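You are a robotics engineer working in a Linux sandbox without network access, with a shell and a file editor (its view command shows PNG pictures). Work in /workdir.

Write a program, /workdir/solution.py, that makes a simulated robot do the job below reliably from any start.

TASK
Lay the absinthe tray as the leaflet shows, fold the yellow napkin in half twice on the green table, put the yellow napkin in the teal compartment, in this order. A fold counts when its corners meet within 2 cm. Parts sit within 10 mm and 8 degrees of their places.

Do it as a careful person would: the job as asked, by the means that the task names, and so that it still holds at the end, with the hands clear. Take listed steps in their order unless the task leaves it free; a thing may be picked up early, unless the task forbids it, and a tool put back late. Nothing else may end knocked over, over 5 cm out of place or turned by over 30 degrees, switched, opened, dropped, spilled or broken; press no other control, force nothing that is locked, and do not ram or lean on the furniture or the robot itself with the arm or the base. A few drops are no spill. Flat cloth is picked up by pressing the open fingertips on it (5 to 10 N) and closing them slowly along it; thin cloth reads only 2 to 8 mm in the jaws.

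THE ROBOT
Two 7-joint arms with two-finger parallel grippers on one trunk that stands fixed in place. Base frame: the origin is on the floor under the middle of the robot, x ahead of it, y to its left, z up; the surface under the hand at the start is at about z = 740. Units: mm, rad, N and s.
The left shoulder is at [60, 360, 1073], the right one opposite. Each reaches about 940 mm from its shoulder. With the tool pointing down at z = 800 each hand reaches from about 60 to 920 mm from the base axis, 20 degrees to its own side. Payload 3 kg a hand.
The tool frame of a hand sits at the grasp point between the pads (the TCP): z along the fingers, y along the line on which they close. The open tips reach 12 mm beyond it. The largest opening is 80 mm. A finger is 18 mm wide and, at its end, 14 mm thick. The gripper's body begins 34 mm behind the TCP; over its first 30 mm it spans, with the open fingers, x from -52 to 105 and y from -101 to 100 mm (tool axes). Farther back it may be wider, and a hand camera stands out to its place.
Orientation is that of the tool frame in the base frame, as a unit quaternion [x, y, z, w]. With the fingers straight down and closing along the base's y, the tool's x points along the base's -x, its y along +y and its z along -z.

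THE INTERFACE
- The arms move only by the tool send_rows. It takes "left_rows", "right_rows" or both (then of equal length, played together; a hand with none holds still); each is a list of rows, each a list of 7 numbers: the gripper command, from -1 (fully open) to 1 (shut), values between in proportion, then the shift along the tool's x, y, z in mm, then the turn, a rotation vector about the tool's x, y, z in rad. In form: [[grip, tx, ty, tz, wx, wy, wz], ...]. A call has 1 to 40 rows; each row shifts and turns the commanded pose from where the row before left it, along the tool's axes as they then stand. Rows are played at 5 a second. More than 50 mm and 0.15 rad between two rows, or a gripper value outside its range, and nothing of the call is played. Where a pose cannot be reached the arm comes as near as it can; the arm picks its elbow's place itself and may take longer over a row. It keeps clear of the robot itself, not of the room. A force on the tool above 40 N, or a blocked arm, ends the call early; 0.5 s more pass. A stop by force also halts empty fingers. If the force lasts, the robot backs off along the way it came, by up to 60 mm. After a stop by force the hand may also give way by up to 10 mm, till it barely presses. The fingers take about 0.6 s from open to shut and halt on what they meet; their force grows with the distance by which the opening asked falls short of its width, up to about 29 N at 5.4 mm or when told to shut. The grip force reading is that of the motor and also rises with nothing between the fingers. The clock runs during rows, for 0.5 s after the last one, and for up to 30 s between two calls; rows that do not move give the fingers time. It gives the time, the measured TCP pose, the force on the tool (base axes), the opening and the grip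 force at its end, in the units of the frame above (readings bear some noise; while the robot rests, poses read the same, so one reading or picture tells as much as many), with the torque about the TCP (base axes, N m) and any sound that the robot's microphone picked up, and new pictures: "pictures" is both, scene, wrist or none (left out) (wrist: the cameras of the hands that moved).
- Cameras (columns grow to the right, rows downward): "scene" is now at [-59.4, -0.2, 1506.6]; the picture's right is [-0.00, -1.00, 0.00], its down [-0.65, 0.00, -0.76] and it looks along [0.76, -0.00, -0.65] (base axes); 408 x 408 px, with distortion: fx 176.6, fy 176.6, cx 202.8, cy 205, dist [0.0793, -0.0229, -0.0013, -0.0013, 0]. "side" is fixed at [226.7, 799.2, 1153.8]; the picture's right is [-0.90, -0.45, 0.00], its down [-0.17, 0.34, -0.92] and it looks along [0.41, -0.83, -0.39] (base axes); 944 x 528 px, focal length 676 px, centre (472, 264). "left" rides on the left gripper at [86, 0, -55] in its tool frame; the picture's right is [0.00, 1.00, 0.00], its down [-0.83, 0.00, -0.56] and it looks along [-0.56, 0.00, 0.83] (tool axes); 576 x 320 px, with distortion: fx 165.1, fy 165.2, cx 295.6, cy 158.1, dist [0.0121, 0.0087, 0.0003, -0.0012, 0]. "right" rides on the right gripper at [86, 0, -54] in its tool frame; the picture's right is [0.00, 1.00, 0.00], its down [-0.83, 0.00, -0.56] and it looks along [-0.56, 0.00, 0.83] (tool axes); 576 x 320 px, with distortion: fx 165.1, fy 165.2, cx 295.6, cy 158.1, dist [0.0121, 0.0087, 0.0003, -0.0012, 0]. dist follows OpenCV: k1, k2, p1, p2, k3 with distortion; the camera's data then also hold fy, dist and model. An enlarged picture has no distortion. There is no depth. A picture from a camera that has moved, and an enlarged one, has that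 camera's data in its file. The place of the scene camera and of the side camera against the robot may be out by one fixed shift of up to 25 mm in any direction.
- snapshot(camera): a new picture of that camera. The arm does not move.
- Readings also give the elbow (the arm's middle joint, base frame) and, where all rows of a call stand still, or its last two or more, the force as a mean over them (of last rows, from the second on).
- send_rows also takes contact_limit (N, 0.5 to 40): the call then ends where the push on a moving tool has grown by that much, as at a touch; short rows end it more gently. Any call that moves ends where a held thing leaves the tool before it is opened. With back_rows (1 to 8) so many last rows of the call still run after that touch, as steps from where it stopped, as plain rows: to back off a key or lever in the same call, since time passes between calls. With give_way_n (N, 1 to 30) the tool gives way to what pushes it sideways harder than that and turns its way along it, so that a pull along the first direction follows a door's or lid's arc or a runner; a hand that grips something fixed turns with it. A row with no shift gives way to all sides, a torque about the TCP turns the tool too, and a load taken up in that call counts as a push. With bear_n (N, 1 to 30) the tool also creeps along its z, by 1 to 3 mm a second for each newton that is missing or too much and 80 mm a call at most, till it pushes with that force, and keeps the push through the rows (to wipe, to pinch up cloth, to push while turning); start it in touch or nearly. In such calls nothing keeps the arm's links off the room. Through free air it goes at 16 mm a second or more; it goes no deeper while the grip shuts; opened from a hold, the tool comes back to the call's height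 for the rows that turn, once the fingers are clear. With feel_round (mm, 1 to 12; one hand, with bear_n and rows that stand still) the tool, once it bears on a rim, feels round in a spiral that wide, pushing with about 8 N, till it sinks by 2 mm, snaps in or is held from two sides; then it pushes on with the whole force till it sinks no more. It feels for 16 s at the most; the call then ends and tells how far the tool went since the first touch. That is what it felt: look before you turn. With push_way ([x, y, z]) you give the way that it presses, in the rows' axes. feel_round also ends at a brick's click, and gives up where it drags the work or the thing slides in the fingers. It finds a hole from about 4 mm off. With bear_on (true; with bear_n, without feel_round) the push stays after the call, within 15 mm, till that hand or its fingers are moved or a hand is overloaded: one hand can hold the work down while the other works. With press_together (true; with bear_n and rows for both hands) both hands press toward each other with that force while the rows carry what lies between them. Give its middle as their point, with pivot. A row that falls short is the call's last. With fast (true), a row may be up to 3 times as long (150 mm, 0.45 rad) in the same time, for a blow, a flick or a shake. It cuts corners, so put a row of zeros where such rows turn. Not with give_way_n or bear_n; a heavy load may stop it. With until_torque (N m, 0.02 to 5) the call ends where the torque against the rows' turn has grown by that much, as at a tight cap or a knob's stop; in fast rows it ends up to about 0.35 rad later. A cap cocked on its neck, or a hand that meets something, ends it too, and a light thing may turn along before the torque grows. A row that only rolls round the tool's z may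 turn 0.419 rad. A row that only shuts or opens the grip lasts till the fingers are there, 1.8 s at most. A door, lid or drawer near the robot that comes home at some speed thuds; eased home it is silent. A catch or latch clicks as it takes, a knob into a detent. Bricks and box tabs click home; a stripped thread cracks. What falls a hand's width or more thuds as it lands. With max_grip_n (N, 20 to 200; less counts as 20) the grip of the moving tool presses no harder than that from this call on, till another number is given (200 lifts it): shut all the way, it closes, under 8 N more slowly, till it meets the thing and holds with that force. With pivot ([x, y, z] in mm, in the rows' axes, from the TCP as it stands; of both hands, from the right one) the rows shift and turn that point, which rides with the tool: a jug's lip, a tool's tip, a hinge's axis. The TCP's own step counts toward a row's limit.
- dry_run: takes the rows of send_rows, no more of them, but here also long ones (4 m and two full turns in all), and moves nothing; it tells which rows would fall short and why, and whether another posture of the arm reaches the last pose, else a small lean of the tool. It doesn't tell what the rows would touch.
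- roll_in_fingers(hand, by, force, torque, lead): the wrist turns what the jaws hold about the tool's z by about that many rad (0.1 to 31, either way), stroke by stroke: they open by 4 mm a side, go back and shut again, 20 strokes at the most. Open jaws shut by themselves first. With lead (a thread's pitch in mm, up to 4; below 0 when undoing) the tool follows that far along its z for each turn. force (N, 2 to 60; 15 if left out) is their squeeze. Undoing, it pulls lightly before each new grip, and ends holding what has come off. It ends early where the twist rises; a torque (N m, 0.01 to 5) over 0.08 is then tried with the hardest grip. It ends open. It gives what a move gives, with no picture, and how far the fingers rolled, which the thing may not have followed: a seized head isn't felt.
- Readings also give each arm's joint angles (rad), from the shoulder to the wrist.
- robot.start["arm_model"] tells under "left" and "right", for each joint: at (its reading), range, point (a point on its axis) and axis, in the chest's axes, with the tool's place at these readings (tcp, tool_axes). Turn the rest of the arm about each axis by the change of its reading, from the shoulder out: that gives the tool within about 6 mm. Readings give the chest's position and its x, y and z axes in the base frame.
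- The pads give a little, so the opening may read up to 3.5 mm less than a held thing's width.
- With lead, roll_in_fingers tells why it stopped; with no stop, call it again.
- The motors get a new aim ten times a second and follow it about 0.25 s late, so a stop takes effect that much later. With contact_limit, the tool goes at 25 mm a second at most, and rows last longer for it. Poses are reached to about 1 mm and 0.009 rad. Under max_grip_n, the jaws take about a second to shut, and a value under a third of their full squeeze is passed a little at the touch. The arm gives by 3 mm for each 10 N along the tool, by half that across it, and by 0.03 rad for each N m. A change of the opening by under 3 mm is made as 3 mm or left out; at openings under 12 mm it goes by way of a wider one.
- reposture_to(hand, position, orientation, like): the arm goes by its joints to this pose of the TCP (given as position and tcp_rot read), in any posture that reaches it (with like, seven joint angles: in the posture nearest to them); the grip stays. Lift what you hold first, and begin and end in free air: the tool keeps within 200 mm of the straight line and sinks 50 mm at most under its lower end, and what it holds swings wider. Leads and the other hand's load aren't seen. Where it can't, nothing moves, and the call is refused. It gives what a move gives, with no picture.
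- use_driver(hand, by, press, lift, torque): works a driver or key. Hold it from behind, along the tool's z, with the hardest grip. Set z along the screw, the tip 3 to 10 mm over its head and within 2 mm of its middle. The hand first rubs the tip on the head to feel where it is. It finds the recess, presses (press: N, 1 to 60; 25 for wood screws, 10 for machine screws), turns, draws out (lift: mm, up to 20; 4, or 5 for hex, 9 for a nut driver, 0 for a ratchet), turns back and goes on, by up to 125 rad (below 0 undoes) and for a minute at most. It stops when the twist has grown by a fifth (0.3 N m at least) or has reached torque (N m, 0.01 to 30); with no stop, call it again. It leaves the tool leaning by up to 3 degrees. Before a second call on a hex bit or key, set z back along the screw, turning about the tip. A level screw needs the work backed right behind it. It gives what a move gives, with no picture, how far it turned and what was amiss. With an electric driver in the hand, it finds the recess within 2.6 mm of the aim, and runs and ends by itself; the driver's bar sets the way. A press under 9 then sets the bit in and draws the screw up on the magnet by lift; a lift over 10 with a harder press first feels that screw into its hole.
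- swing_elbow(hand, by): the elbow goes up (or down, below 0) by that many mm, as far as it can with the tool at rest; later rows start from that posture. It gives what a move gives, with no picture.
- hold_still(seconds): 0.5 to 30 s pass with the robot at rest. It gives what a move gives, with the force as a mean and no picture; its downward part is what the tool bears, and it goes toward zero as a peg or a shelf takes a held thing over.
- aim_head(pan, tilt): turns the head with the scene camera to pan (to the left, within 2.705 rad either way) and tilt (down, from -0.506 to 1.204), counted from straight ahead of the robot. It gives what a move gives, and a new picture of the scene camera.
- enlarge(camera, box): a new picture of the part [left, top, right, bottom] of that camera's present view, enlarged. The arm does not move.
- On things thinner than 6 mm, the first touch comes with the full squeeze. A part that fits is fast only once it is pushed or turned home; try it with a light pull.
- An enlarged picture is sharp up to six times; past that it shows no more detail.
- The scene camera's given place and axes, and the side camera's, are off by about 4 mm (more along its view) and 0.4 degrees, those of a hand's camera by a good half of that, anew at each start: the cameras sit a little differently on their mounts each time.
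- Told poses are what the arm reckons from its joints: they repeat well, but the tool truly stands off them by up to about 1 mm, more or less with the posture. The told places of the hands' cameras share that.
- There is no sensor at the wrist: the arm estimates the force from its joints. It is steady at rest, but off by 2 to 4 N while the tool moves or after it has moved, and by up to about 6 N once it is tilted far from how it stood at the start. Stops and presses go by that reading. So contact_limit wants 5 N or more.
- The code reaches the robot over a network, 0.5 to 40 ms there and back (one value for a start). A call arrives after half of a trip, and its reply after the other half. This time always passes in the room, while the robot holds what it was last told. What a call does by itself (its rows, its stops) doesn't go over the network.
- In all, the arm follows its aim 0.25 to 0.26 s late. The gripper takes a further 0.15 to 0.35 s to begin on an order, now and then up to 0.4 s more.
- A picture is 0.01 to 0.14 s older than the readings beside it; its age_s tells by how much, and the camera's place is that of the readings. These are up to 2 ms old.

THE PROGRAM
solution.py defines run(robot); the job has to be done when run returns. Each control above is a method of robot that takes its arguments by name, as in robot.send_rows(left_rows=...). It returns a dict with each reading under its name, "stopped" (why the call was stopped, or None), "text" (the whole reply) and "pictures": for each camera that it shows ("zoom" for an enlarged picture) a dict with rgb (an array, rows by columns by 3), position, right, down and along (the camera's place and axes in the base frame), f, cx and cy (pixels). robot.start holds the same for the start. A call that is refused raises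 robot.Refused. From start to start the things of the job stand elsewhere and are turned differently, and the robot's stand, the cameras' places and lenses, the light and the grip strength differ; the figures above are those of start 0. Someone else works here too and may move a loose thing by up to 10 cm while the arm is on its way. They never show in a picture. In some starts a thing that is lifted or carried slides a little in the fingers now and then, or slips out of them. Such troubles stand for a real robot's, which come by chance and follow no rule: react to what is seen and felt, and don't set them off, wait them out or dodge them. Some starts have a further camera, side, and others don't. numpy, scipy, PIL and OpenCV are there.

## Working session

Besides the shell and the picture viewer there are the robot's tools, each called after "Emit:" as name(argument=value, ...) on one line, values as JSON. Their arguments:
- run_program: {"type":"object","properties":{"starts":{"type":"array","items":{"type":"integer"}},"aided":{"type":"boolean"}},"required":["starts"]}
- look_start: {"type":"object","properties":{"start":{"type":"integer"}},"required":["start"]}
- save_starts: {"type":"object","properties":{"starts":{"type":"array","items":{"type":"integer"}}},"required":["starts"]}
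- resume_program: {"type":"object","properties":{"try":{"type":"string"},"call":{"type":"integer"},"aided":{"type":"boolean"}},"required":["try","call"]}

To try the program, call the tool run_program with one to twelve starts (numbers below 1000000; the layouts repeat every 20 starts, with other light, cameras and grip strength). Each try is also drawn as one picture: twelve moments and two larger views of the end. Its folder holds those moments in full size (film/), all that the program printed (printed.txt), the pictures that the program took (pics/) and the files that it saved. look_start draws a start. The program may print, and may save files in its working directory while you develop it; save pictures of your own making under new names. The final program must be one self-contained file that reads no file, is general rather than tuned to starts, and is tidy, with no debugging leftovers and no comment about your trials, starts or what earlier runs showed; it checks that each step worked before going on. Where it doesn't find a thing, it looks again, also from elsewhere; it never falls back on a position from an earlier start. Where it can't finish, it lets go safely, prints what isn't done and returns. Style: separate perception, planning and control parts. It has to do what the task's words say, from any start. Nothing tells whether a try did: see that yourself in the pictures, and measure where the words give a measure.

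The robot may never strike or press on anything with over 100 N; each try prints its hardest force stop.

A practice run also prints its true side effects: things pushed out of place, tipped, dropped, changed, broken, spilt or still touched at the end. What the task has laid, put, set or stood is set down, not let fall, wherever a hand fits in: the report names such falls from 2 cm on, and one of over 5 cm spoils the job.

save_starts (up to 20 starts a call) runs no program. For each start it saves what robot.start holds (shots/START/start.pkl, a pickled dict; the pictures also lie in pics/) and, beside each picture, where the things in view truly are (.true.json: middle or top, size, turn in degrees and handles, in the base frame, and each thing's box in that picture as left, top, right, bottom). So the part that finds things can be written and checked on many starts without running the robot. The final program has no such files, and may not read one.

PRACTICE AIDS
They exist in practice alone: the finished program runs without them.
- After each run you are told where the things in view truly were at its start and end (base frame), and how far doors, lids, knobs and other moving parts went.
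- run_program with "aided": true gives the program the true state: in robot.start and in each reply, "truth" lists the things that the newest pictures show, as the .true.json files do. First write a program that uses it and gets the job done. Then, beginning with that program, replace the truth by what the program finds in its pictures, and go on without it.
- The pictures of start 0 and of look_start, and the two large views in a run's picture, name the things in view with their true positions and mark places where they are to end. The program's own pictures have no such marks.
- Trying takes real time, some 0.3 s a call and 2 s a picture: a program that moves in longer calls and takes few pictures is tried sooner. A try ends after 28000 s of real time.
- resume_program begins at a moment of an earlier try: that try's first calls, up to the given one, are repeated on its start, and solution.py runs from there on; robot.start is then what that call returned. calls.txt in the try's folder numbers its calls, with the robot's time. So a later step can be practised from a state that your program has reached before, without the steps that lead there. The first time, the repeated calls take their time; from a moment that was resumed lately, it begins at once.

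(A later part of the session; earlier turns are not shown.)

```bash
cd /workdir; for r in runs/08[146]_*; do sed -n '/LANE/,$p' $r/log.txt | grep STOP | cut -c1-200 | sed "s|^|${r:5} |"; done | head -30; grep -h "STOP" runs/08[146]_*/log.txt | sed 's/row [0-9]*//; s/left\|right//g' | cut -c1-60 | sed 's/\[.*//' | sort | uniq -c; grep -h "STOP.* None" runs/086*/log.txt | cut -c1-200
```

```text
081_start742   STOP left None [-2.,0.1,-5.1] [605.4,188.2,778.4,-1.5,-0.,0.] [0.4,0.6,-0.1,2.1,0.1,0.5,-1.3] [] #119
081_start742   STOP right None [-0.9,-0.7,-3.9] [617.6,-74.6,779.6,1.6,-0.,0.] [0.3,0.7,0.2,1.9,-0.2,0.6,-1.] [] #119
081_start743   STOP left None [-0.4,0.7,-4.5] [554.2,136.9,778.5,-1.5,0.,-0.] [0.2,0.5,0.2,2.2,-0.2,0.4,-1.] [] #257
081_start743   STOP right None [-1.,-0.9,-4.] [567.1,-122.2,779.9,1.6,-0.,-0.] [0.4,0.5,0.1,2.2,-0.1,0.4,-1.1] [] #257
081_start746   STOP right None [-0.5,-0.8,-6.2] [690.3,-32.8,777.4,1.6,0.,-0.] [0.3,0.9,0.2,1.5,-0.2,0.8,-1.] [] #165
081_start746   STOP left None [1.2,-1.9,4.2] [656.5,136.7,764.,-1.5,0.,0.2] [-0.2,1.,0.6,1.6,-0.6,0.9,-0.9] [] #194
081_start746   STOP left None [-1.3,1.4,-6.1] [655.5,137.3,819.7,-1.5,-0.,0.2] [-0.3,0.9,0.7,1.7,-0.6,1.,-0.9] [] #196
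081_start746   STOP right None [-1.4,-0.9,-6.8] [661.8,9.2,819.6,1.6,-0.,-0.2] [0.2,0.9,0.4,1.3,-0.3,1.1,-1.] [] #196
081_start748   STOP left None [-0.8,0.8,-4.] [642.,118.,779.7,-1.6,0.,-0.] [0.3,0.7,0.1,1.9,-0.1,0.6,-1.1] [] #168
081_start748   STOP left None [-1.4,0.4,-4.2] [459.5,96.9,770.5,-1.6,-0.,-0.5] [1.,0.5,-0.5,2.3,-2.,0.,1.1] [] #190
081_start748   STOP left None [-0.6,0.8,-4.7] [652.6,112.4,819.2,-1.5,0.,0.2] [-0.2,0.9,0.7,1.7,-0.6,1.,-0.8] [] #197
081_start748   STOP right None [1.6,-0.7,-5.3] [611.4,130.8,1003.3,1.6,-0.,-0.] [0.5,0.7,0.3,1.2,-0.2,1.2,-0.7] [] #235
081_start751   STOP left None [-0.8,0.5,-4.2] [654.8,87.6,778.6,-1.6,0.,0.] [0.2,0.8,0.2,1.8,-0.3,0.6,-1.] [] #192
081_start751   STOP right None [-1.3,-0.3,-5.1] [665.3,-174.2,778.4,1.6,0.,-0.] [0.2,0.7,0.1,1.9,-0.2,0.6,-1.2] [] #192
081_start751   STOP right None [-1.7,-1.3,-4.2] [459.7,-36.7,770.6,1.6,-0.,0.5] [0.9,0.5,-0.2,2.3,-1.6,0.2,0.7] [] #246
081_start753   STOP left None [-0.8,0.8,-4.] [523.7,129.,779.2,-1.5,0.,-0.] [0.4,0.5,0.1,2.3,-0.1,0.4,-1.] [] #576
081_start753   STOP right None [-0.4,-0.1,-4.1] [551.,-129.3,780.3,1.7,-0.,0.] [0.4,0.5,0.1,2.2,-0.1,0.4,-1.2] [] #576
081_start753   STOP right None [1.1,1.,3.7] [603.,-56.8,763.5,1.5,0.,-0.2] [0.1,0.8,0.5,1.7,-0.3,0.8,-0.8] [] #602
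081_start753   STOP right None [-0.5,-1.1,-5.3] [602.3,-58.1,819.2,1.5,0.,-0.2] [0.,0.7,0.5,1.8,-0.3,0.9,-0.9] [] #604
081_start753   STOP right None [0.9,0.2,-5.1] [509.5,121.2,1003.8,1.6,-0.,-0.] [0.6,0.4,0.2,1.7,-0.1,1.1,-0.7] [] #643
081_start756   STOP left None [0.1,-1.4,4.7] [506.2,63.4,764.5,-1.6,0.,0.2] [0.2,0.6,0.3,2.1,-0.1,0.6,-1.] [] #148
081_start756   STOP left None [-0.5,-0.1,-5.8] [506.1,63.6,819.5,-1.6,-0.,0.2] [0.2,0.5,0.3,2.1,-0.1,0.7,-1.] [] #150
081_start756   STOP right None [0.2,-0.7,-4.4] [506.9,-58.4,819.4,1.6,-0.,-0.2] [-0.2,0.6,0.7,2.1,-0.4,0.8,-0.7] [] #150
081_start757   STOP right None [-0.8,-1.1,-5.3] [615.5,35.9,778.5,1.6,0.,0.] [0.4,0.8,0.2,1.6,-0.3,0.7,-0.8] [] #197
081_start757   STOP left None [1.5,-0.5,4.2] [657.2,146.5,764.,-1.6,0.,0.2] [-0.2,1.,0.7,1.7,-0.6,1.,-0.9] [] #226
081_start757   STOP left None [-0.1,0.3,-4.5] [656.6,147.1,820.4,-1.6,-0.,0.2] [-0.3,0.9,0.8,1.7,-0.6,1.,-0.9] [] #228
081_start757   STOP right None [2.8,0.5,-5.6] [562.2,134.1,1002.9,1.6,-0.,-0.] [0.6,0.6,0.3,1.5,-0.2,1.2,-0.7] [] #283
084_start780   STOP left None [-1.,0.8,-4.3] [359.3,39.2,770.6,-1.6,0.,-0.5] [1.,0.4,-0.2,2.5,-1.7,0.2,1.] [] #179
084_start780   STOP left None [-1.6,0.2,-5.2] [608.3,49.,818.7,-1.6,0.,0.2] [0.,0.8,0.5,1.7,-0.3,0.9,-0.9] [] #186
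084_start780   STOP left stopped in row 25 (left hand): the force on the tool passed its limit  [2.3,-74.9,-0.6] [714.1,13.2,752.9,-0.5,-0.,-0.] [0.7,1.1,-0.3,1.3,0.3,0.9,-0.2] [] #199
    150   STOP  None 
    202   STOP  stopped in  ( hand): the force on the tool changed b
      3   STOP  stopped in  ( hand): the force on the tool passed it
     49   STOP  stopped in  ( hand): the held thing  the tool; the c
  STOP left None [-1.7,0.6,-3.9] [606.1,187.5,779.6,-1.5,0.,-0.] [0.4,0.6,-0.1,2.1,0.1,0.5,-1.3] [] #199
  STOP right None [-1.4,-0.6,-4.6] [618.2,-72.3,778.6,1.6,-0.,0.] [0.4,0.7,0.1,1.9,-0.1,0.6,-1.] [] #199
  STOP left None [-0.7,0.6,-4.5] [410.1,95.9,770.1,-1.6,-0.,-0.5] [0.9,0.4,-0.3,2.4,-2.,0.2,1.1] [] #222
  STOP right None [-0.9,-1.,-3.8] [616.7,-122.7,779.6,1.6,-0.,-0.] [0.3,0.6,0.1,2.,-0.1,0.5,-1.1] [] #180
  STOP left None [-0.2,1.2,-4.4] [410.3,36.,770.4,-1.6,-0.,-0.5] [1.1,0.5,-0.4,2.4,-1.7,0.2,0.8] [] #203
  STOP right None [-0.8,-0.5,-4.7] [409.6,-83.2,769.5,1.6,-0.,0.5] [0.4,0.4,0.2,2.5,-1.9,0.3,0.9] [] #203
  STOP left None [-1.5,0.1,-4.8] [635.6,133.7,778.7,-1.5,0.,0.] [0.4,0.7,-0.,1.9,0.,0.5,-1.2] [] #146
  STOP left None [-0.3,1.7,-6.1] [410.3,38.3,768.8,-1.6,-0.,-0.5] [1.,0.5,-0.3,2.4,-1.7,0.2,0.8] [] #170
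  STOP left None [-1.5,0.9,-4.1] [615.,43.9,821.,-1.6,-0.,0.2] [0.1,0.8,0.5,1.7,-0.3,0.9,-0.9] [] #177
  STOP left None [0.9,-0.5,4.7] [340.9,679.5,1084.7,0.,-0.,-0.] [0.1,-0.6,-0.8,2.4,-0.5,1.2,-0.5] [] #207
  STOP left None [2.4,1.3,-4.4] [342.4,681.3,1075.6,-0.,0.,0.] [-0.2,-0.4,-0.6,2.4,-0.3,1.1,-0.6] [] #34
  STOP right None [-1.,-1.,-4.8] [650.5,-141.2,779.3,1.6,0.,0.] [0.2,0.7,0.2,1.9,-0.2,0.6,-1.1] [] #179
  STOP right None [1.4,0.3,-4.6] [610.5,154.9,1003.9,1.6,-0.,-0.] [0.6,0.8,0.3,1.1,-0.2,1.3,-0.7] [] #251
  STOP right None [-1.4,-0.5,3.9] [331.4,156.3,885.9,1.8,0.,0.4] [0.6,0.4,0.5,2.2,-1.,0.5,0.] [] #34
  STOP left None [-0.7,0.8,-4.] [467.6,25.8,779.5,-1.6,0.,-0.] [0.5,0.5,0.2,2.3,-0.2,0.4,-0.7] [] #145
  STOP right None [1.6,1.1,3.7] [295.6,146.4,893.7,1.6,0.,-0.] [0.4,0.4,0.8,2.2,-0.4,0.7,-0.1] [] #216
  STOP right None [-3.5,-0.2,-2.7] [364.7,-449.3,870.3,2.5,0.2,0.] [-0.5,-0.2,0.2,2.9,0.2,0.6,-3.] [] #26
  STOP right None [-0.4,-0.2,-4.3] [477.8,-577.4,917.7,-0.9,-0.4,-0.] [0.2,0.2,-0.8,2.2,0.3,1.1,0.1] [] #87
  STOP right None [2.2,0.9,-4.2] [413.3,98.9,1004.2,1.6,-0.,-0.] [-1.,-0.6,1.8,2.,0.6,1.1,-1.1] [] #210
  STOP left None [-1.2,0.9,-4.3] [526.2,127.5,779.2,-1.5,0.,0.] [0.4,0.5,0.1,2.3,-0.1,0.4,-1.] [] #198
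  STOP right None [-0.3,-0.8,-4.] [552.,-130.7,779.2,1.7,-0.,0.] [0.2,0.5,0.2,2.2,-0.2,0.4,-1.1] [] #198
  STOP left None [-0.5,0.8,-4.5] [359.9,56.7,769.2,-1.6,-0.,-0.5] [0.9,0.4,-0.1,2.5,-1.8,0.3,1.] [] #223
  STOP left None [0.1,0.2,4.4] [616.1,59.5,765.7,-1.6,-0.,0.2] [0.,0.9,0.5,1.7,-0.4,0.9,-0.9] [] #228
  STOP left None [-1.2,1.,-4.5] [615.6,60.7,822.,-1.6,-0.,0.2] [-0.,0.8,0.6,1.7,-0.4,0.9,-0.9] [] #230
  STOP right None [3.2,-0.3,-2.8] [398.8,188.4,887.2,1.6,-0.,-0.] [0.4,0.7,0.7,1.8,-0.6,0.9,-0.2] [] #269
  STOP right None [-3.5,0.9,-2.8] [336.5,-679.1,1077.2,-0.,0.,-0.] [-0.2,-0.5,-0.6,2.5,-0.3,1.1,-0.6] [] #64
  STOP left None [-1.2,0.4,-4.3] [409.7,59.5,770.4,-1.6,-0.,-0.5] [0.8,0.4,-0.2,2.4,-1.8,0.2,0.9] [] #196
  STOP right None [-0.7,0.2,-4.3] [612.9,-478.8,817.1,-1.1,0.,-0.] [-0.,0.5,-0.2,2.2,0.2,0.5,0.8] [] #268
  STOP left None [-0.9,0.,-4.3] [409.6,137.2,770.6,-1.6,-0.,-0.5] [0.5,0.4,-0.,2.5,-2.2,0.3,1.1] [] #243
  STOP right None [4.3,-0.8,-1.] [448.8,256.3,889.,1.6,-0.,0.] [0.6,0.9,0.6,1.4,-0.5,1.,-0.3] [] #288
  STOP right None [1.2,-2.4,-6.7] [561.2,255.5,1002.7,1.6,0.,-0.] [0.8,1.1,0.2,0.4,-0.1,1.6,-0.7] [] #296
  STOP right None [-2.4,0.4,-5.] [553.9,-523.4,868.,0.6,0.4,-0.] [-0.4,0.2,0.1,2.4,0.8,0.4,-1.6] [] #26
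```

```bash
cd /workdir; wc -l src/*; cat src/0_head.py src/1_geometry.py src/2_perception.py
```

```text
   61 src/0_head.py
   98 src/1_geometry.py
  467 src/2_perception.py
  381 src/3_planning.py
  194 src/3b_cloth_planning.py
  113 src/4_control.py
  260 src/5_task.py
  224 src/6_cloth.py
 1798 total
"""Lay the absinthe tray, fold the napkin twice and put it in the teal compartment.

Units are mm and rad. A pose is [x, y, z, yaw, pitch, roll] of a tool in the base frame, with
all angles zero for fingers down and the camera toward the robot. A frame is [x, y, z, yaw] of
an upright thing, taken at the middle of its foot.
"""
import itertools
import math
from collections import namedtuple

import cv2
import numpy as np
from scipy import ndimage, optimize
from scipy.spatial.transform import Rotation

# ======================================================================== the things

HANDS = ('left', 'right')
SIDE = {'left': 1, 'right': -1}
OTHER = {'left': 'right', 'right': 'left'}
UP = np.array([0.0, 0.0, 1.0])
DEG = math.pi / 180

TABLE = 740.0
NAPKIN_SIDE = 300.0
FOLDED = ('open', 'folded once', 'folded twice')
PARTS = ('carafe', 'saucer', 'glass', 'spoon', 'cube')  # in the leaflet's order
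HEIGHT = {'carafe': 108, 'saucer': 18, 'glass': 127, 'spoon': 4, 'cube': 16, 'rest': 18}
SYMMETRY = {'carafe': 24, 'saucer': 24, 'glass': 24, 'spoon': 1, 'cube': 4}

# In the tray's frame y points to the end with the rings; in the spoon's, x points to its tip.
SMALL_RING = (61.4, 103.8, 6.0)
LARGE_RING = (-39.5, 103.8, 6.0)
COMPARTMENT = (0.0, -66.0, 6.0)
BLADE_MIDDLE = 25.3
PLACES = {'carafe': SMALL_RING, 'saucer': LARGE_RING, 'glass': (*LARGE_RING[:2], 11),
          'spoon': (LARGE_RING[0] - BLADE_MIDDLE, LARGE_RING[1], 138), 'cube': (*LARGE_RING[:2], 140)}
SUPPORT = {'carafe': 'tray', 'saucer': 'tray', 'glass': 'saucer', 'spoon': 'glass', 'cube': 'spoon'}

# Upright prisms that enclose each thing: x, y, half length, half width, rounding, top.
SOLIDS = {
    'table': [(350, 0, 350, 2000, 0, 0)],
    'carafe': [(0, 0, 0, 0, 27, 80), (0, 0, 0, 0, 17, 108)],
    'saucer': [(0, 0, 0, 0, 55, 18)],
    'glass': [(0, 0, 0, 0, 37, 127)],
    'spoon': [(-42, 0, 33, 5, 1, 4), (33, 0, 27, 4, 16, 4)],
    'cube': [(0, 0, 8, 8, 0, 16)],
    'rest': [(0, 0, 120, 25, 0, 18)],
    'tray': [(0, 0, 107, 172, 0, 6), (104.5, 0, 3, 172, 0, 22), (-104.5, 0, 3, 172, 0, 22),
             (0, 169.5, 107, 3, 0, 22), (0, -169.5, 107, 3, 0, 22), (0, 38, 107, 4, 0, 22)],
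    'leaflet': [(100 + s / 2, 0, 100 - s / 2, 212, 0, 1.75 * (s + 25)) for s in range(0, 150, 25)],
}


class Trouble(Exception):
    """A step went wrong in a way that another look and another try may mend."""


class Unfinished(Exception):
    """A step could not be done."""


# ======================================================================== geometry

def unit(vector):
    return np.asarray(vector, float) / np.linalg.norm(vector)


def heading(angle):
    return np.array([math.cos(angle), math.sin(angle), 0.0])


def bearing(vector):
    return math.atan2(vector[1], vector[0])


def wrap(angle, period=2 * math.pi):
    return (angle + period / 2) % period - period / 2


def distance(a, b):
    """Distance as seen from above."""
    return math.hypot(a[0] - b[0], a[1] - b[1])


def pose_at(point, yaw=0.0, pitch=0.0, roll=0.0):
    return np.array([*point[:3], yaw, pitch, roll], float)


def shifted(pose, by):
    moved = np.array(pose, float)
    moved[..., :3] += by
    return moved


def placed(frame, local):
    """Points, frames or poses given in a thing's frame, in the base frame."""
    local = np.asarray(local, float)
    cos, sin = math.cos(frame[3]), math.sin(frame[3])
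    world = local.copy()
    world[..., 0] = cos * local[..., 0] - sin * local[..., 1]
    world[..., 1] = sin * local[..., 0] + cos * local[..., 1]
    world[..., :4] += np.asarray(frame)[:min(4, local.shape[-1])]
    return world


def seen_from(frame, world):
    """The inverse of placed."""
    local = np.array(world, float)
    local[..., :3] -= frame[:3]
    return placed((0, 0, 0, -frame[3]), local)


def tool_axes(poses):
    """Rotation matrices of poses. Pitch leans the hand to its camera, roll to its +y side."""
    angles = np.asarray(poses)[..., 3:6]
    turns = Rotation.from_euler('ZYX', angles.reshape(-1, 3) * [1, -1, 1] + [0, math.pi, 0])
    return turns.as_matrix().reshape(angles.shape[:-1] + (3, 3))


def shoulder(hand):
    return np.array([60.0, 360.0 * SIDE[hand], 1073.0])


def wrist_twist(hand, poses):
    """How far the last joint stands from the middle of its range."""
    arm = poses[..., :3] - shoulder(hand)
    return poses[..., 3] - np.arctan2(arm[..., 1], arm[..., 0]) + SIDE[hand] * math.pi / 4


def wound(hand, poses):
    """The same poses, with whole turns added so that the yaw lies in the wrist's range."""
    poses = np.array(poses, float)
    twist = wrist_twist(hand, poses)
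    poses[..., 3] += wrap(twist) - twist
    return poses


def divided(poses, counts):
    """The points of a broken line after its first, with each leg cut into so many steps."""
    return np.concatenate([np.linspace(a, b, n + 1)[1:]
                           for a, b, n in zip(poses, poses[1:], counts)])


def step_counts(poses, step, turn):
    legs = np.diff(poses, axis=0)
    need = np.maximum(np.linalg.norm(legs[:, :3], axis=1) / step,
                      np.abs(legs[:, 3:6]).sum(axis=1) / turn)
    return np.maximum(1, np.ceil(need)).astype(int)


def ring(radius, z, count):
    angles = np.linspace(0, 2 * math.pi, count, endpoint=False)
    return np.stack([radius * np.cos(angles), radius * np.sin(angles), np.full(count, z)], axis=1)


def lattice(*ranges):
    return np.array(list(itertools.product(*ranges)), float)


# ======================================================================== perception

Layer = namedtuple('Layer', 'z lines colour weight', defaults=(None, 1))
Match = namedtuple('Match', 'fit frame')

# Tints are log(red / green), log(blue / green) and log(green), counted from those of the table.
COLOURS = {
    'green': ((0, 0, -0.1), (0.2, 0.2, 1.2)),
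    'yellow': ((0.45, -0.88, 0.35), (0.3, 0.55, 1.3)),
    'white': ((0.28, 0.17, 0.9), (0.2, 0.2, 0.7)),
    'paper': ((0.28, 0.13, 0.6), (0.2, 0.2, 0.7)),
    'wood': ((0.56, -0.19, 0.2), (0.22, 0.22, 0.9)),
    'teal': ((-0.42, 0.33, 0), (0.3, 0.25, 1)),
    'steel': ((0.25, 0.15, 0.4), (0.3, 0.22, 2.5)),
}


def circle(radius, x=0, y=0):
    return (ring(radius, 0, 36)[[*range(36), 0], :2] + [x, y]).tolist()


def mirrored(half):
    """A closed outline from its half at positive y, given with x falling."""
    return [*half, *[(x, -y) for x, y in reversed(half)], half[0]]


def box(length, width, x=0, y=0):
    return np.add(mirrored([(length, width), (-length, width)]), [x, y]).tolist()


SPOON_OUTLINE = mirrored([(75.5, 0), (60, 10.8), (18, 19.6), (13, 19.6), (7, 17.6), (-10.5, 6),
                          (-11, 4.1), (-71, 5.9), (-75.5, 2.5)])
RINGS = [circle(58.2, *LARGE_RING[:2]), circle(30.5, *SMALL_RING[:2])]

# What a camera above sees of each thing: level lines, counterclockwise round their colour.
MODELS = {
    'table': [Layer(0, [[(-8.7, 400), (-8.7, -400)]], 'green')],
    'leaflet': [Layer(1, [[(0, 210), (0, -210)]], 'paper'),
                Layer(9, [[(10, 210), (0, 210)], [(0, -210), (10, -210)]], 'paper', 0.5)],
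    'tray': [Layer(6, [box(99, 98, *COMPARTMENT[:2])], 'teal', 0.5), Layer(6, RINGS, None, 2),
             Layer(21, [box(106, 171)])],
    'rest': [Layer(6, [box(120, 25)], 'wood')],
    'saucer': [Layer(15, [circle(50)], 'white'), Layer(18.5, [circle(53.8)])],
    'carafe': [Layer(107.5, [circle(11.6)], 'wood'), Layer(50, [circle(27)], None, 0.5),
               Layer(1, [circle(26.5)], None, 0.5)],
    'spoon': [Layer(2, [SPOON_OUTLINE], 'steel')],
    'cube': [Layer(16, [box(8, 8)], 'white'), Layer(16, [box(8, 8)]), Layer(0, [box(8, 8)])],
    'glass': [Layer(127.3, [circle(36.4)], None, 2), Layer(102, [circle(33.4)]),
              Layer(47, [circle(19.8)]), Layer(3, [circle(32.3)])],
}
EDGE = [Layer(0, [[(-8.7, 80), (-8.7, -80)]], 'green')]
HULLS = {'leaflet': [(x, y, 1.75 * x) for x in (0, 150) for y in (-212, 212)],
         'saucer': ring(52, 15, 24)}
CELL = {'table': 3, 'leaflet': 5, 'tray': 6, 'rest': 5, 'saucer': 3, 'spoon': 3}  # else 2 mm
GOOD_FIT = {'table': 0.4, 'leaflet': 0.5, 'tray': 0.55, 'rest': 0.45, 'saucer': 0.5, 'carafe': 0.3,
            'spoon': 0.34, 'cube': 0.36, 'glass': 0.22}
PAD_CORNER = (8.1, 50.0, -4.9)  # of an open finger, where it is nearest to the camera
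FINGER_OUTLINES = [[(-1, 13), (15, 13), (15, -8), (-1, -8)], [(7, -5), (17, -5), (34, -36), (14, -36)]]
PAD_EDGES = [(-13, -7.4), (0, 0), (0, -1.5), (10, -7.3)]  # as seen from 100 mm


def likeness(colour, tints):
    middle, spread = np.float32(COLOURS[colour])
    apart = (tints - middle) / spread
    return np.clip(2 - 1.5 * np.sqrt(np.einsum('ijk,ijk->ij', apart, apart)), 0, 1)


class Patch:
    """A level grid of square cells; its rows run along x and its columns along y."""

    def __init__(self, centre, reach, cell):
        self.half = np.ceil(np.broadcast_to(reach, 2) / cell).astype(int)
        self.origin, self.cell = np.asarray(centre)[:3] - [*self.half * cell, 0], cell
        self.size = tuple((2 * self.half[::-1] + 1).tolist())

    def points(self, rows, columns):
        return self.origin + self.cell * np.stack([rows, columns, 0 * rows], axis=-1)


class View:
    """A picture without distortion, and the camera that took it."""

    def __init__(self, picture, place, axes):
        self.place, self.axes = np.asarray(place, float), axes
        f, cx, cy = picture['f'], picture['cx'] - 0.5, picture['cy'] - 0.5
        self.lens = np.array([[f, 0, cx], [0, f, cy], [0, 0, 1]])
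        red, green, blue = np.log(picture['rgb'].astype('f4') + 6).transpose(2, 0, 1)
        self.tints = cv2.GaussianBlur(np.dstack([red - green, blue - green, green]), (0, 0), 0.7)
        self.clear = np.ones(green.shape, 'f4')

    def pixels(self, points):
        seen = (points - self.place) @ self.axes.T @ self.lens.T
        return seen[..., :2] / np.maximum(seen[..., 2:], 1)

    def rays(self, pixels):
        pixels = np.concatenate([pixels, np.ones_like(pixels[..., :1])], axis=-1)
        return pixels @ np.linalg.inv(self.lens).T @ self.axes

    def box(self, point, span):
        """The part of the picture, in its own proportions, that shows a span round a point."""
        size = np.array(self.clear.shape[::-1])
        depth = (point - self.place) @ self.axes[2]
        half = size / 2 * np.clip(span * self.lens[0, 0] / depth / size[1], 1 / 6, 1)
        middle = np.clip(self.pixels(point), half, size - half)
        return [*middle - half, *middle + half]

    def hide(self, points):
        """Leaves out what lies behind the hull of the points."""
        hull = cv2.convexHull(np.clip(self.pixels(points), -1e4, 1e4).astype('i4'))
        cv2.fillConvexPoly(self.clear, hull, 0)

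    def cross_out(self, name, frame):
        """Leaves out a thing that has been found, lest its edges pass for another's."""
        if name in HULLS:
            self.hide(placed(frame, HULLS[name]))
        for layer in MODELS[name]:
            for line in layer.lines:
                pixels = self.pixels(placed(frame, [(x, y, layer.z) for x, y in line]))
                cv2.polylines(self.clear, [np.clip(pixels, -1e4, 1e4).astype('i4')], False, 0, 5)

    def table_tint(self):
        red, blue, _ = self.tints.transpose(2, 0, 1)
        return self.tints[(red < -0.08) & (red > -0.45) & (blue < -0.15) & (blue > -0.6)]

    def plan(self, image, patch):
        """An image of this view laid onto a patch, and where the view covers it."""
        cells = np.column_stack([(0, patch.cell, 0), (patch.cell, 0, 0), patch.origin - self.place])
        mapping = self.lens @ self.axes @ cells
        flags = cv2.INTER_LINEAR | cv2.WARP_INVERSE_MAP
        return (cv2.warpPerspective(image, mapping, patch.size, None, flags, cv2.BORDER_REPLICATE),
                cv2.warpPerspective(self.clear, mapping, patch.size, None, flags))

    def evidence(self, patch, colour):
        """Per cell: the doubled direction of any edge there, however faint, and the colour."""
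        distance = abs(self.place[2] - patch.origin[2])
        fine = int(np.clip(round(patch.cell * self.lens[0, 0] / distance / 1.3), 1, 4))
        middle = patch.points(*patch.half)
        finer = Patch(middle, (patch.half * fine + fine // 2 - 0.01) * patch.cell / fine,
                      patch.cell / fine)
        tints, clear = self.plan(self.tints, finer)
        dx, dy = (cv2.Sobel(tints, -1, *order, scale=1 / 8) for order in ((0, 1), (1, 0)))
        xx, yy, xy = (np.einsum('ijk,ijk->ij', a, b) for a, b in ((dx, dx), (dy, dy), (dx, dy)))
        layers = np.dstack([xx - yy, 2 * xy, xx + yy, clear])
        layers = cv2.GaussianBlur(cv2.resize(layers, patch.size, interpolation=cv2.INTER_AREA),
                                  (0, 0), 0.7)
        clear = (layers[..., 3:] > 0.95).astype('f4')
        if not clear.any():
            return 0, clear
        edges = layers[..., :2] / (layers[..., 2:3] + 4 * np.median(layers[..., 2:3][clear > 0]))
        shade = (cv2.resize(likeness(colour, tints), patch.size, interpolation=cv2.INTER_AREA)
                 if colour else 0 * clear)
        return np.dstack([edges, shade]) * clear, clear


def extent(layer):
    return np.linalg.norm(np.concatenate(layer.lines), axis=1).max()


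def templates(layer, yaws, cell, half):
    """For each yaw, the evidence that a layer should leave, as weights per cell."""
    pieces = []
    for line in layer.lines:
        corners = np.array(line) @ [1, 1j] / cell
        counts = np.ceil(2 * np.abs(np.diff(corners))).astype(int)
        pieces.append(np.append(corners[0], divided(corners, counts)))
    middles = np.concatenate([(piece[1:] + piece[:-1]) / 2 for piece in pieces])
    steps = np.concatenate([np.diff(piece) for piece in pieces])
    shares = layer.weight * np.abs(steps) / np.abs(steps).sum()
    for turn in np.exp(1j * yaws):
        points, outward = middles * turn + half * (1 + 1j), -1j * turn * steps / np.abs(steps)
        marks = [(0, points, (outward ** 2).real), (1, points, (outward ** 2).imag)]
        if layer.colour:
            marks += [(2, points - side * outward * max(1, 2 / cell), side) for side in (1, -1)]
        weights = np.zeros((2 * half + 1, 2 * half + 1, 3), 'f4')
        for kind, at, value in marks:
            np.add.at(weights, (np.rint(at.real).astype(int), np.rint(at.imag).astype(int), kind),
                      value * shares)
        yield weights


def search(model, views, frame, reach, turns, cell):
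    """Where near a frame, and in which of the turns from it, a model fits the views best."""
    yaws, reach = frame[3] + np.asarray(turns, float), np.ceil(np.broadcast_to(reach, 2) / cell)
    fits = np.zeros((len(yaws), *(2 * reach + 1).astype(int)), 'f4')
    for layer in model:
        half = int((extent(layer) + 2) / cell) + 3
        patch = Patch(frame[:3] + UP * layer.z, (reach + half - 0.01) * cell, cell)
        found, cover = map(sum, zip(*(view.evidence(patch, layer.colour) for view in views)))
        found = np.zeros(3, 'f4') + found / np.maximum(cover, 1)
        for fit, weights in zip(fits, templates(layer, yaws, cell, half)):
            fit += cv2.matchTemplate(found, weights, cv2.TM_CCORR)
    fits /= sum(layer.weight * (2 if layer.colour else 1) for layer in model)
    peak = np.array(np.unravel_index(fits.argmax(), fits.shape))
    low = np.maximum(peak - 3, 0)
    near = fits[tuple(slice(a, b + 4) for a, b in zip(low, peak))]
    turn, *cells = low + ndimage.center_of_mass(np.maximum(near - fits.max() * 0.9, 1e-9))
    return Match(float(fits.max()), np.array([*frame[:2] + (cells - reach) * cell, frame[2],
                                              np.interp(turn, range(len(yaws)), yaws)]))


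def locate(name, views, frame, reach, swing):
    """The best match for a thing within a reach and a turn of a frame, coarse and then fine."""
    model, cell = MODELS[name], CELL.get(name, 2)
    swing = min(swing, math.pi / SYMMETRY.get(name, 1)) * (SYMMETRY.get(name) != 24)
    for cell in (cell, cell / 4):
        step = 1.2 * cell / max(map(extent, model))
        count = math.ceil(swing / step)
        match = search(model, views, frame, reach, step * np.arange(-count, count + 1), cell)
        frame, reach, swing = match.frame, np.minimum(reach, 2 * cell), min(swing, step)
    return match


def napkin_outline(views, centre, reach, cell=0.5):
    """The points round the largest yellow area near a centre and at its height."""
    patch = Patch(centre, reach, cell)
    plans = [view.plan(likeness('yellow', view.tints), patch) for view in views]
    vote = sum((yellow - 0.5) * clear for yellow, clear in plans)
    mask = (cv2.GaussianBlur(vote, (0, 0), 1.3) > 0.01).astype('u1')
    contours = cv2.findContours(mask, cv2.RETR_EXTERNAL, cv2.CHAIN_APPROX_NONE)[0]
    if not any(cv2.contourArea(contour) * cell ** 2 > 1500 for contour in contours):
        return None
    columns, rows = max(contours, key=cv2.contourArea)[:, 0].T
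    return patch.points(rows, columns)


def area(outline):
    return cv2.contourArea(outline[:, :2].astype('f4'))


def farthest(outline, way):
    """The tip of an outline in a direction."""
    along = outline @ heading(way)
    middle = outline[along > along.max() - 2].mean(axis=0)
    return middle + heading(way) * (along.max() - middle @ heading(way))


def corners_of(outline, way=0.0):
    """Near left, near right, far right and far left, looking along a way."""
    return np.array([farthest(outline, way + turn * DEG) for turn in (135, -135, -45, 45)])


class Camera:
    """The head's camera."""

    def __init__(self, robot, name):
        self.robot, self.name = robot, name
        self.whole, self.tint = robot.start['pictures'][name], np.zeros(3, 'f4')

    def shoot(self, box):
        return self.robot.enlarge(camera=self.name, box=list(map(float, box)))['pictures']['zoom']

    def view(self, picture):
        view = View(picture, picture['position'],
                    np.array([picture['right'], picture['down'], picture['along']]))
        view.tints -= self.tint
        return view

    def look(self, point, span):
        return self.view(self.shoot(self.view(self.whole).box(point, span)))

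    def balance(self, views):
        """Counts all tints from that of the table in these views."""
        self.tint = np.median(np.concatenate([view.table_tint() for view in views]), axis=0)


class HandCamera(Camera):
    """A hand's camera. Its mount is a little off, so it is measured against the fingers."""

    def __init__(self, robot, arms, hand):
        super().__init__(robot, hand)
        told, pose = super().view(self.whole), arms.pose(hand)
        self.arms, self.axes = arms, told.axes @ tool_axes(pose)
        self.place = (told.place - pose[:3]) @ tool_axes(pose)

    def calibrate(self, pictures):
        """Takes pictures in which the open fingers stand before changing ground."""
        views = [View(picture, 100 * UP, np.array([[0, 1, 0], [1, 0, 0], -UP]))
                 for picture in pictures]
        self.balance(views)
        ends = []
        for side in (1, -1):
            model = [Layer(0, [np.multiply(PAD_EDGES, (1, side))])]
            corner = search(model, views, np.array([44, 60 * side, 0, 0]), 9, [0], 0.4).frame
            ends.append(np.array([corner[1], corner[0], 100]))
        middle = (ends[0] + ends[1]) * PAD_CORNER[1] / (ends[0][0] - ends[1][0])
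        self.place = np.multiply(PAD_CORNER, (1, 0, 1)) - middle @ self.axes

    def stance(self):
        return self.arms.pose(self.name), self.arms.opening(self.name)

    def view(self, picture, stance=None):
        """The view in a pose and with an opening, less the hand itself and the horizon."""
        pose, opening = stance or self.stance()
        axes = tool_axes(pose)
        view = View(picture, pose[:3] + axes @ self.place, self.axes @ axes.T)
        view.tints -= self.tint
        for side, outline in itertools.product((1, -1), FINGER_OUTLINES):
            corners = [(x, (opening / 2 + y) * side, z) for x in (-12, 12) for y, z in outline]
            view.hide(pose[:3] + corners @ axes.T)
        view.hide(pose[:3] + lattice((-900, 16), (-900, 900), (-35,)) @ axes.T)
        grid = np.dstack(np.meshgrid(*map(np.arange, view.clear.shape[::-1]))).astype('f4')
        view.clear *= view.rays(grid)[..., 2] < -0.1
        return view


class Eyes:
    """Keeps the scene, a dict of frames by name, and measures the napkin."""

    def __init__(self, robot, arms):
        self.cameras = {hand: HandCamera(robot, arms, hand) for hand in HANDS}
        self.head = Camera(robot, 'scene')
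        self.scene, self.napkin, self.shots = {}, None, {hand: [] for hand in HANDS}

    def glance(self, near):
        """Takes each hand's picture of the table under it, and one of what lies nearer."""
        for hand, camera in self.cameras.items():
            column = camera.whole['cx']
            for top in (2, 102) if near else (102,):
                picture = camera.shoot((column - 180, top, column + 180, top + 200))
                self.shots[hand].append((picture, camera.stance()))

    def take_stock(self, laid):
        """Finds all but the laid parts in the glances taken; returns the names that it missed."""
        views, missed = [], []
        for hand, camera in self.cameras.items():
            shots, self.shots[hand] = self.shots[hand], []
            if not self.scene:
                camera.calibrate([picture for picture, _ in shots[1:]])
            views += [camera.view(*shot) for shot in shots]
        outline = napkin_outline(views, np.array([600, 0, TABLE + 1]), (450, 650), 2)
        if outline is None:
            missed.append('napkin')
        else:
            self.napkin = corners_of(outline)
        for name in MODELS:
            settled = name in laid or (name == 'table' and name in self.scene)
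            if not settled and not self.recognise(name, views):
                missed.append(name)
                continue
            for view in views:
                view.cross_out(name, self.scene[name])
        return missed

    def recognise(self, name, views):
        """Looks for a thing where it was last, and then everywhere."""
        known = self.scene.get(name)
        if known is not None and self.confirm(name, views, known, 12):
            if np.all(np.abs(self.scene[name] - known) < (5, 5, 1, 2 * DEG)):
                self.scene[name] = known  # it may have been measured from nearer by
            return True
        front = self.scene.get('table', [370])[0]
        if name == 'table':
            searches = [((front, 0, TABLE), (220, 0), 0)]
        else:
            searches = [((front + 350, 0, TABLE), (350, 700), 0.25 if name == 'leaflet' else 4)]
        if name == 'spoon' and 'rest' in self.scene:
            searches.append((self.scene['rest'][:3] + UP * HEIGHT['rest'], 60, 4))
        match = max((locate(name, views, np.append(middle, 0), reach, swing)
                     for middle, reach, swing in searches), key=lambda match: match.fit)
        if name in PARTS and match.frame[2] == TABLE:
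            match = locate(name, views, shifted(match.frame, UP * self.footing(match.frame)), 8, 0.1)
        return self.accept(name, match, lenient=True)

    def footing(self, frame):
        """How far the tray's floor raises a part that lies in that place."""
        _, _, length, width, _, floor = SOLIDS['tray'][0]
        x, y, _ = seen_from(self.scene.get('tray', np.zeros(4)), frame[:3])
        return floor * (abs(x) < length and abs(y) < width)

    def look(self, hand, point, span):
        return self.cameras[hand].look(point, span)

    def look_at(self, hand, name, span):
        return self.look(hand, self.scene[name][:3] + UP * HEIGHT[name], span)

    def accept(self, name, match, lenient):
        good = match.fit > GOOD_FIT[name] * (0.7 if lenient else 1)
        if good:
            self.scene[name] = match.frame
        return good

    def confirm(self, name, views, frame, reach, swing=0.2, lenient=False):
        """Notes where a thing is, if it is seen within reach of a frame."""
        return self.accept(name, locate(name, views, frame, reach, swing), lenient)

    def has_moved(self, hand, name):
        """Whether a thing fits a hand's view clearly better elsewhere than where it was."""
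        views, frame = [self.look(hand, self.scene[name][:3], 1000)], self.scene[name]
        here, best = locate(name, views, frame, 6, 0.04), locate(name, views, frame, 110, 0.3)
        return best.fit > max(here.fit + 0.12, 0.6 * GOOD_FIT[name])

    def slide(self, hand, name, frame):
        """How far a part in the fingers is seen to have slid from a frame, along its length."""
        views, slides = [self.look(hand, frame[:3], 1000)], np.arange(-20, 21, 2)
        fits = np.array([search(MODELS[name], views, placed(frame, (slide, 0, 0, 0)), 1, [0], 1).fit
                         for slide in slides])
        return slides[np.argmax(fits + 0.06 * (slides == 0))]

    def outline(self, hand, point, span):
        outline = napkin_outline([self.look(hand, point, span)], point, 0.65 * span)
        if outline is None:
            raise Trouble('the napkin is not in sight')
        return outline

    def corner(self, hand, point, way):
        """The napkin's corner that points a given way, from near by."""
        return farthest(self.outline(hand, point, 160), way)

    def measure_edge(self, hand, point):
        """Notes exactly where the table's front edge is, which passes near the point."""
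        match = search(EDGE, [self.look(hand, point, 200)], np.append(point, 0), (25, 0), [0], 1)
        if match.fit < 0.5:
            raise Trouble('the edge of the table is not in sight')
        self.scene['table'] = match.frame

    def lying(self, hand, folds):
        """The outline of the napkin, if it covers what so many folds leave of it."""
        outline = self.outline(hand, self.napkin.mean(axis=0), 440 - 50 * folds)
        share = area(outline) * 2 ** folds / NAPKIN_SIDE ** 2
        if abs(share - 1) > 0.1 + 0.05 * folds:
            raise Trouble(f'the napkin is not seen lying {FOLDED[folds]}')
        self.napkin = corners_of(outline)
        return outline

    def napkin_sides(self):
        """The corners of the open napkin, each seen by the hand that stands over its side."""
        corners = self.napkin.copy()
        for hand, side in zip(HANDS, ([0, 3], [1, 2])):
            corners[side] = corners_of(self.outline(hand, corners[side].mean(axis=0), 280))[side]
        if np.abs(corners - self.napkin).max() > 12:
            raise Trouble('the napkin has moved')
        return corners

    def strip_end(self, expected):
        """The frame at the far left corner of the once folded napkin, x along that."""
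        left, right = (self.corner(hand, placed(expected, (0, y, 2)), expected[3] + turn * DEG)
                       for hand, y, turn in zip(HANDS, (0, -NAPKIN_SIDE / 2), (45, -45)))
        return np.array([*left[:2], TABLE, bearing(left - right) - math.pi / 2])

    def nearest_tip(self, point):
        """The napkin's corner that is nearest to the robot, as the head sees it."""
        view = self.head.look(point, 150)
        if not self.head.tint.any():
            self.head.balance([view])
            view.tints -= self.head.tint
        outline = napkin_outline([view], point, 110)
        return point if outline is None else farthest(outline, math.pi)

    def folded_napkin(self, hand, way):
        """The loose corners, which point about that way, and the closed one, from its sides."""
        outline = self.lying(hand, 2)
        loose = farthest(outline, way)
        frame = np.append(loose, bearing(outline.mean(axis=0) - loose))
        local = seen_from(frame, outline)
        cuts = [local[np.abs(local[:, 0] - x) < 3, 1] for x in (130, 145, 160)]
        if not all(map(len, cuts)):
            raise Trouble('the folded napkin is not seen square')
        left, right = np.mean([(cut.max(), cut.min()) for cut in cuts], axis=0)
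        self.napkin = corners_of(outline, way + 45 * DEG)
        return loose, placed(frame, (145 + (left - right) / 2, (left + right) / 2, 0))

    def napkin_in_tray(self, hand):
        frame = placed(self.scene['tray'], (*COMPARTMENT, 0))
        outline = seen_from(frame, self.outline(hand, frame[:3] + UP * 4, 330))
        within = np.abs(outline[:, :2]).max(axis=1) < 104
        return within.mean() > 0.85 and 0.18 < area(outline) / NAPKIN_SIDE ** 2 < 0.3
```

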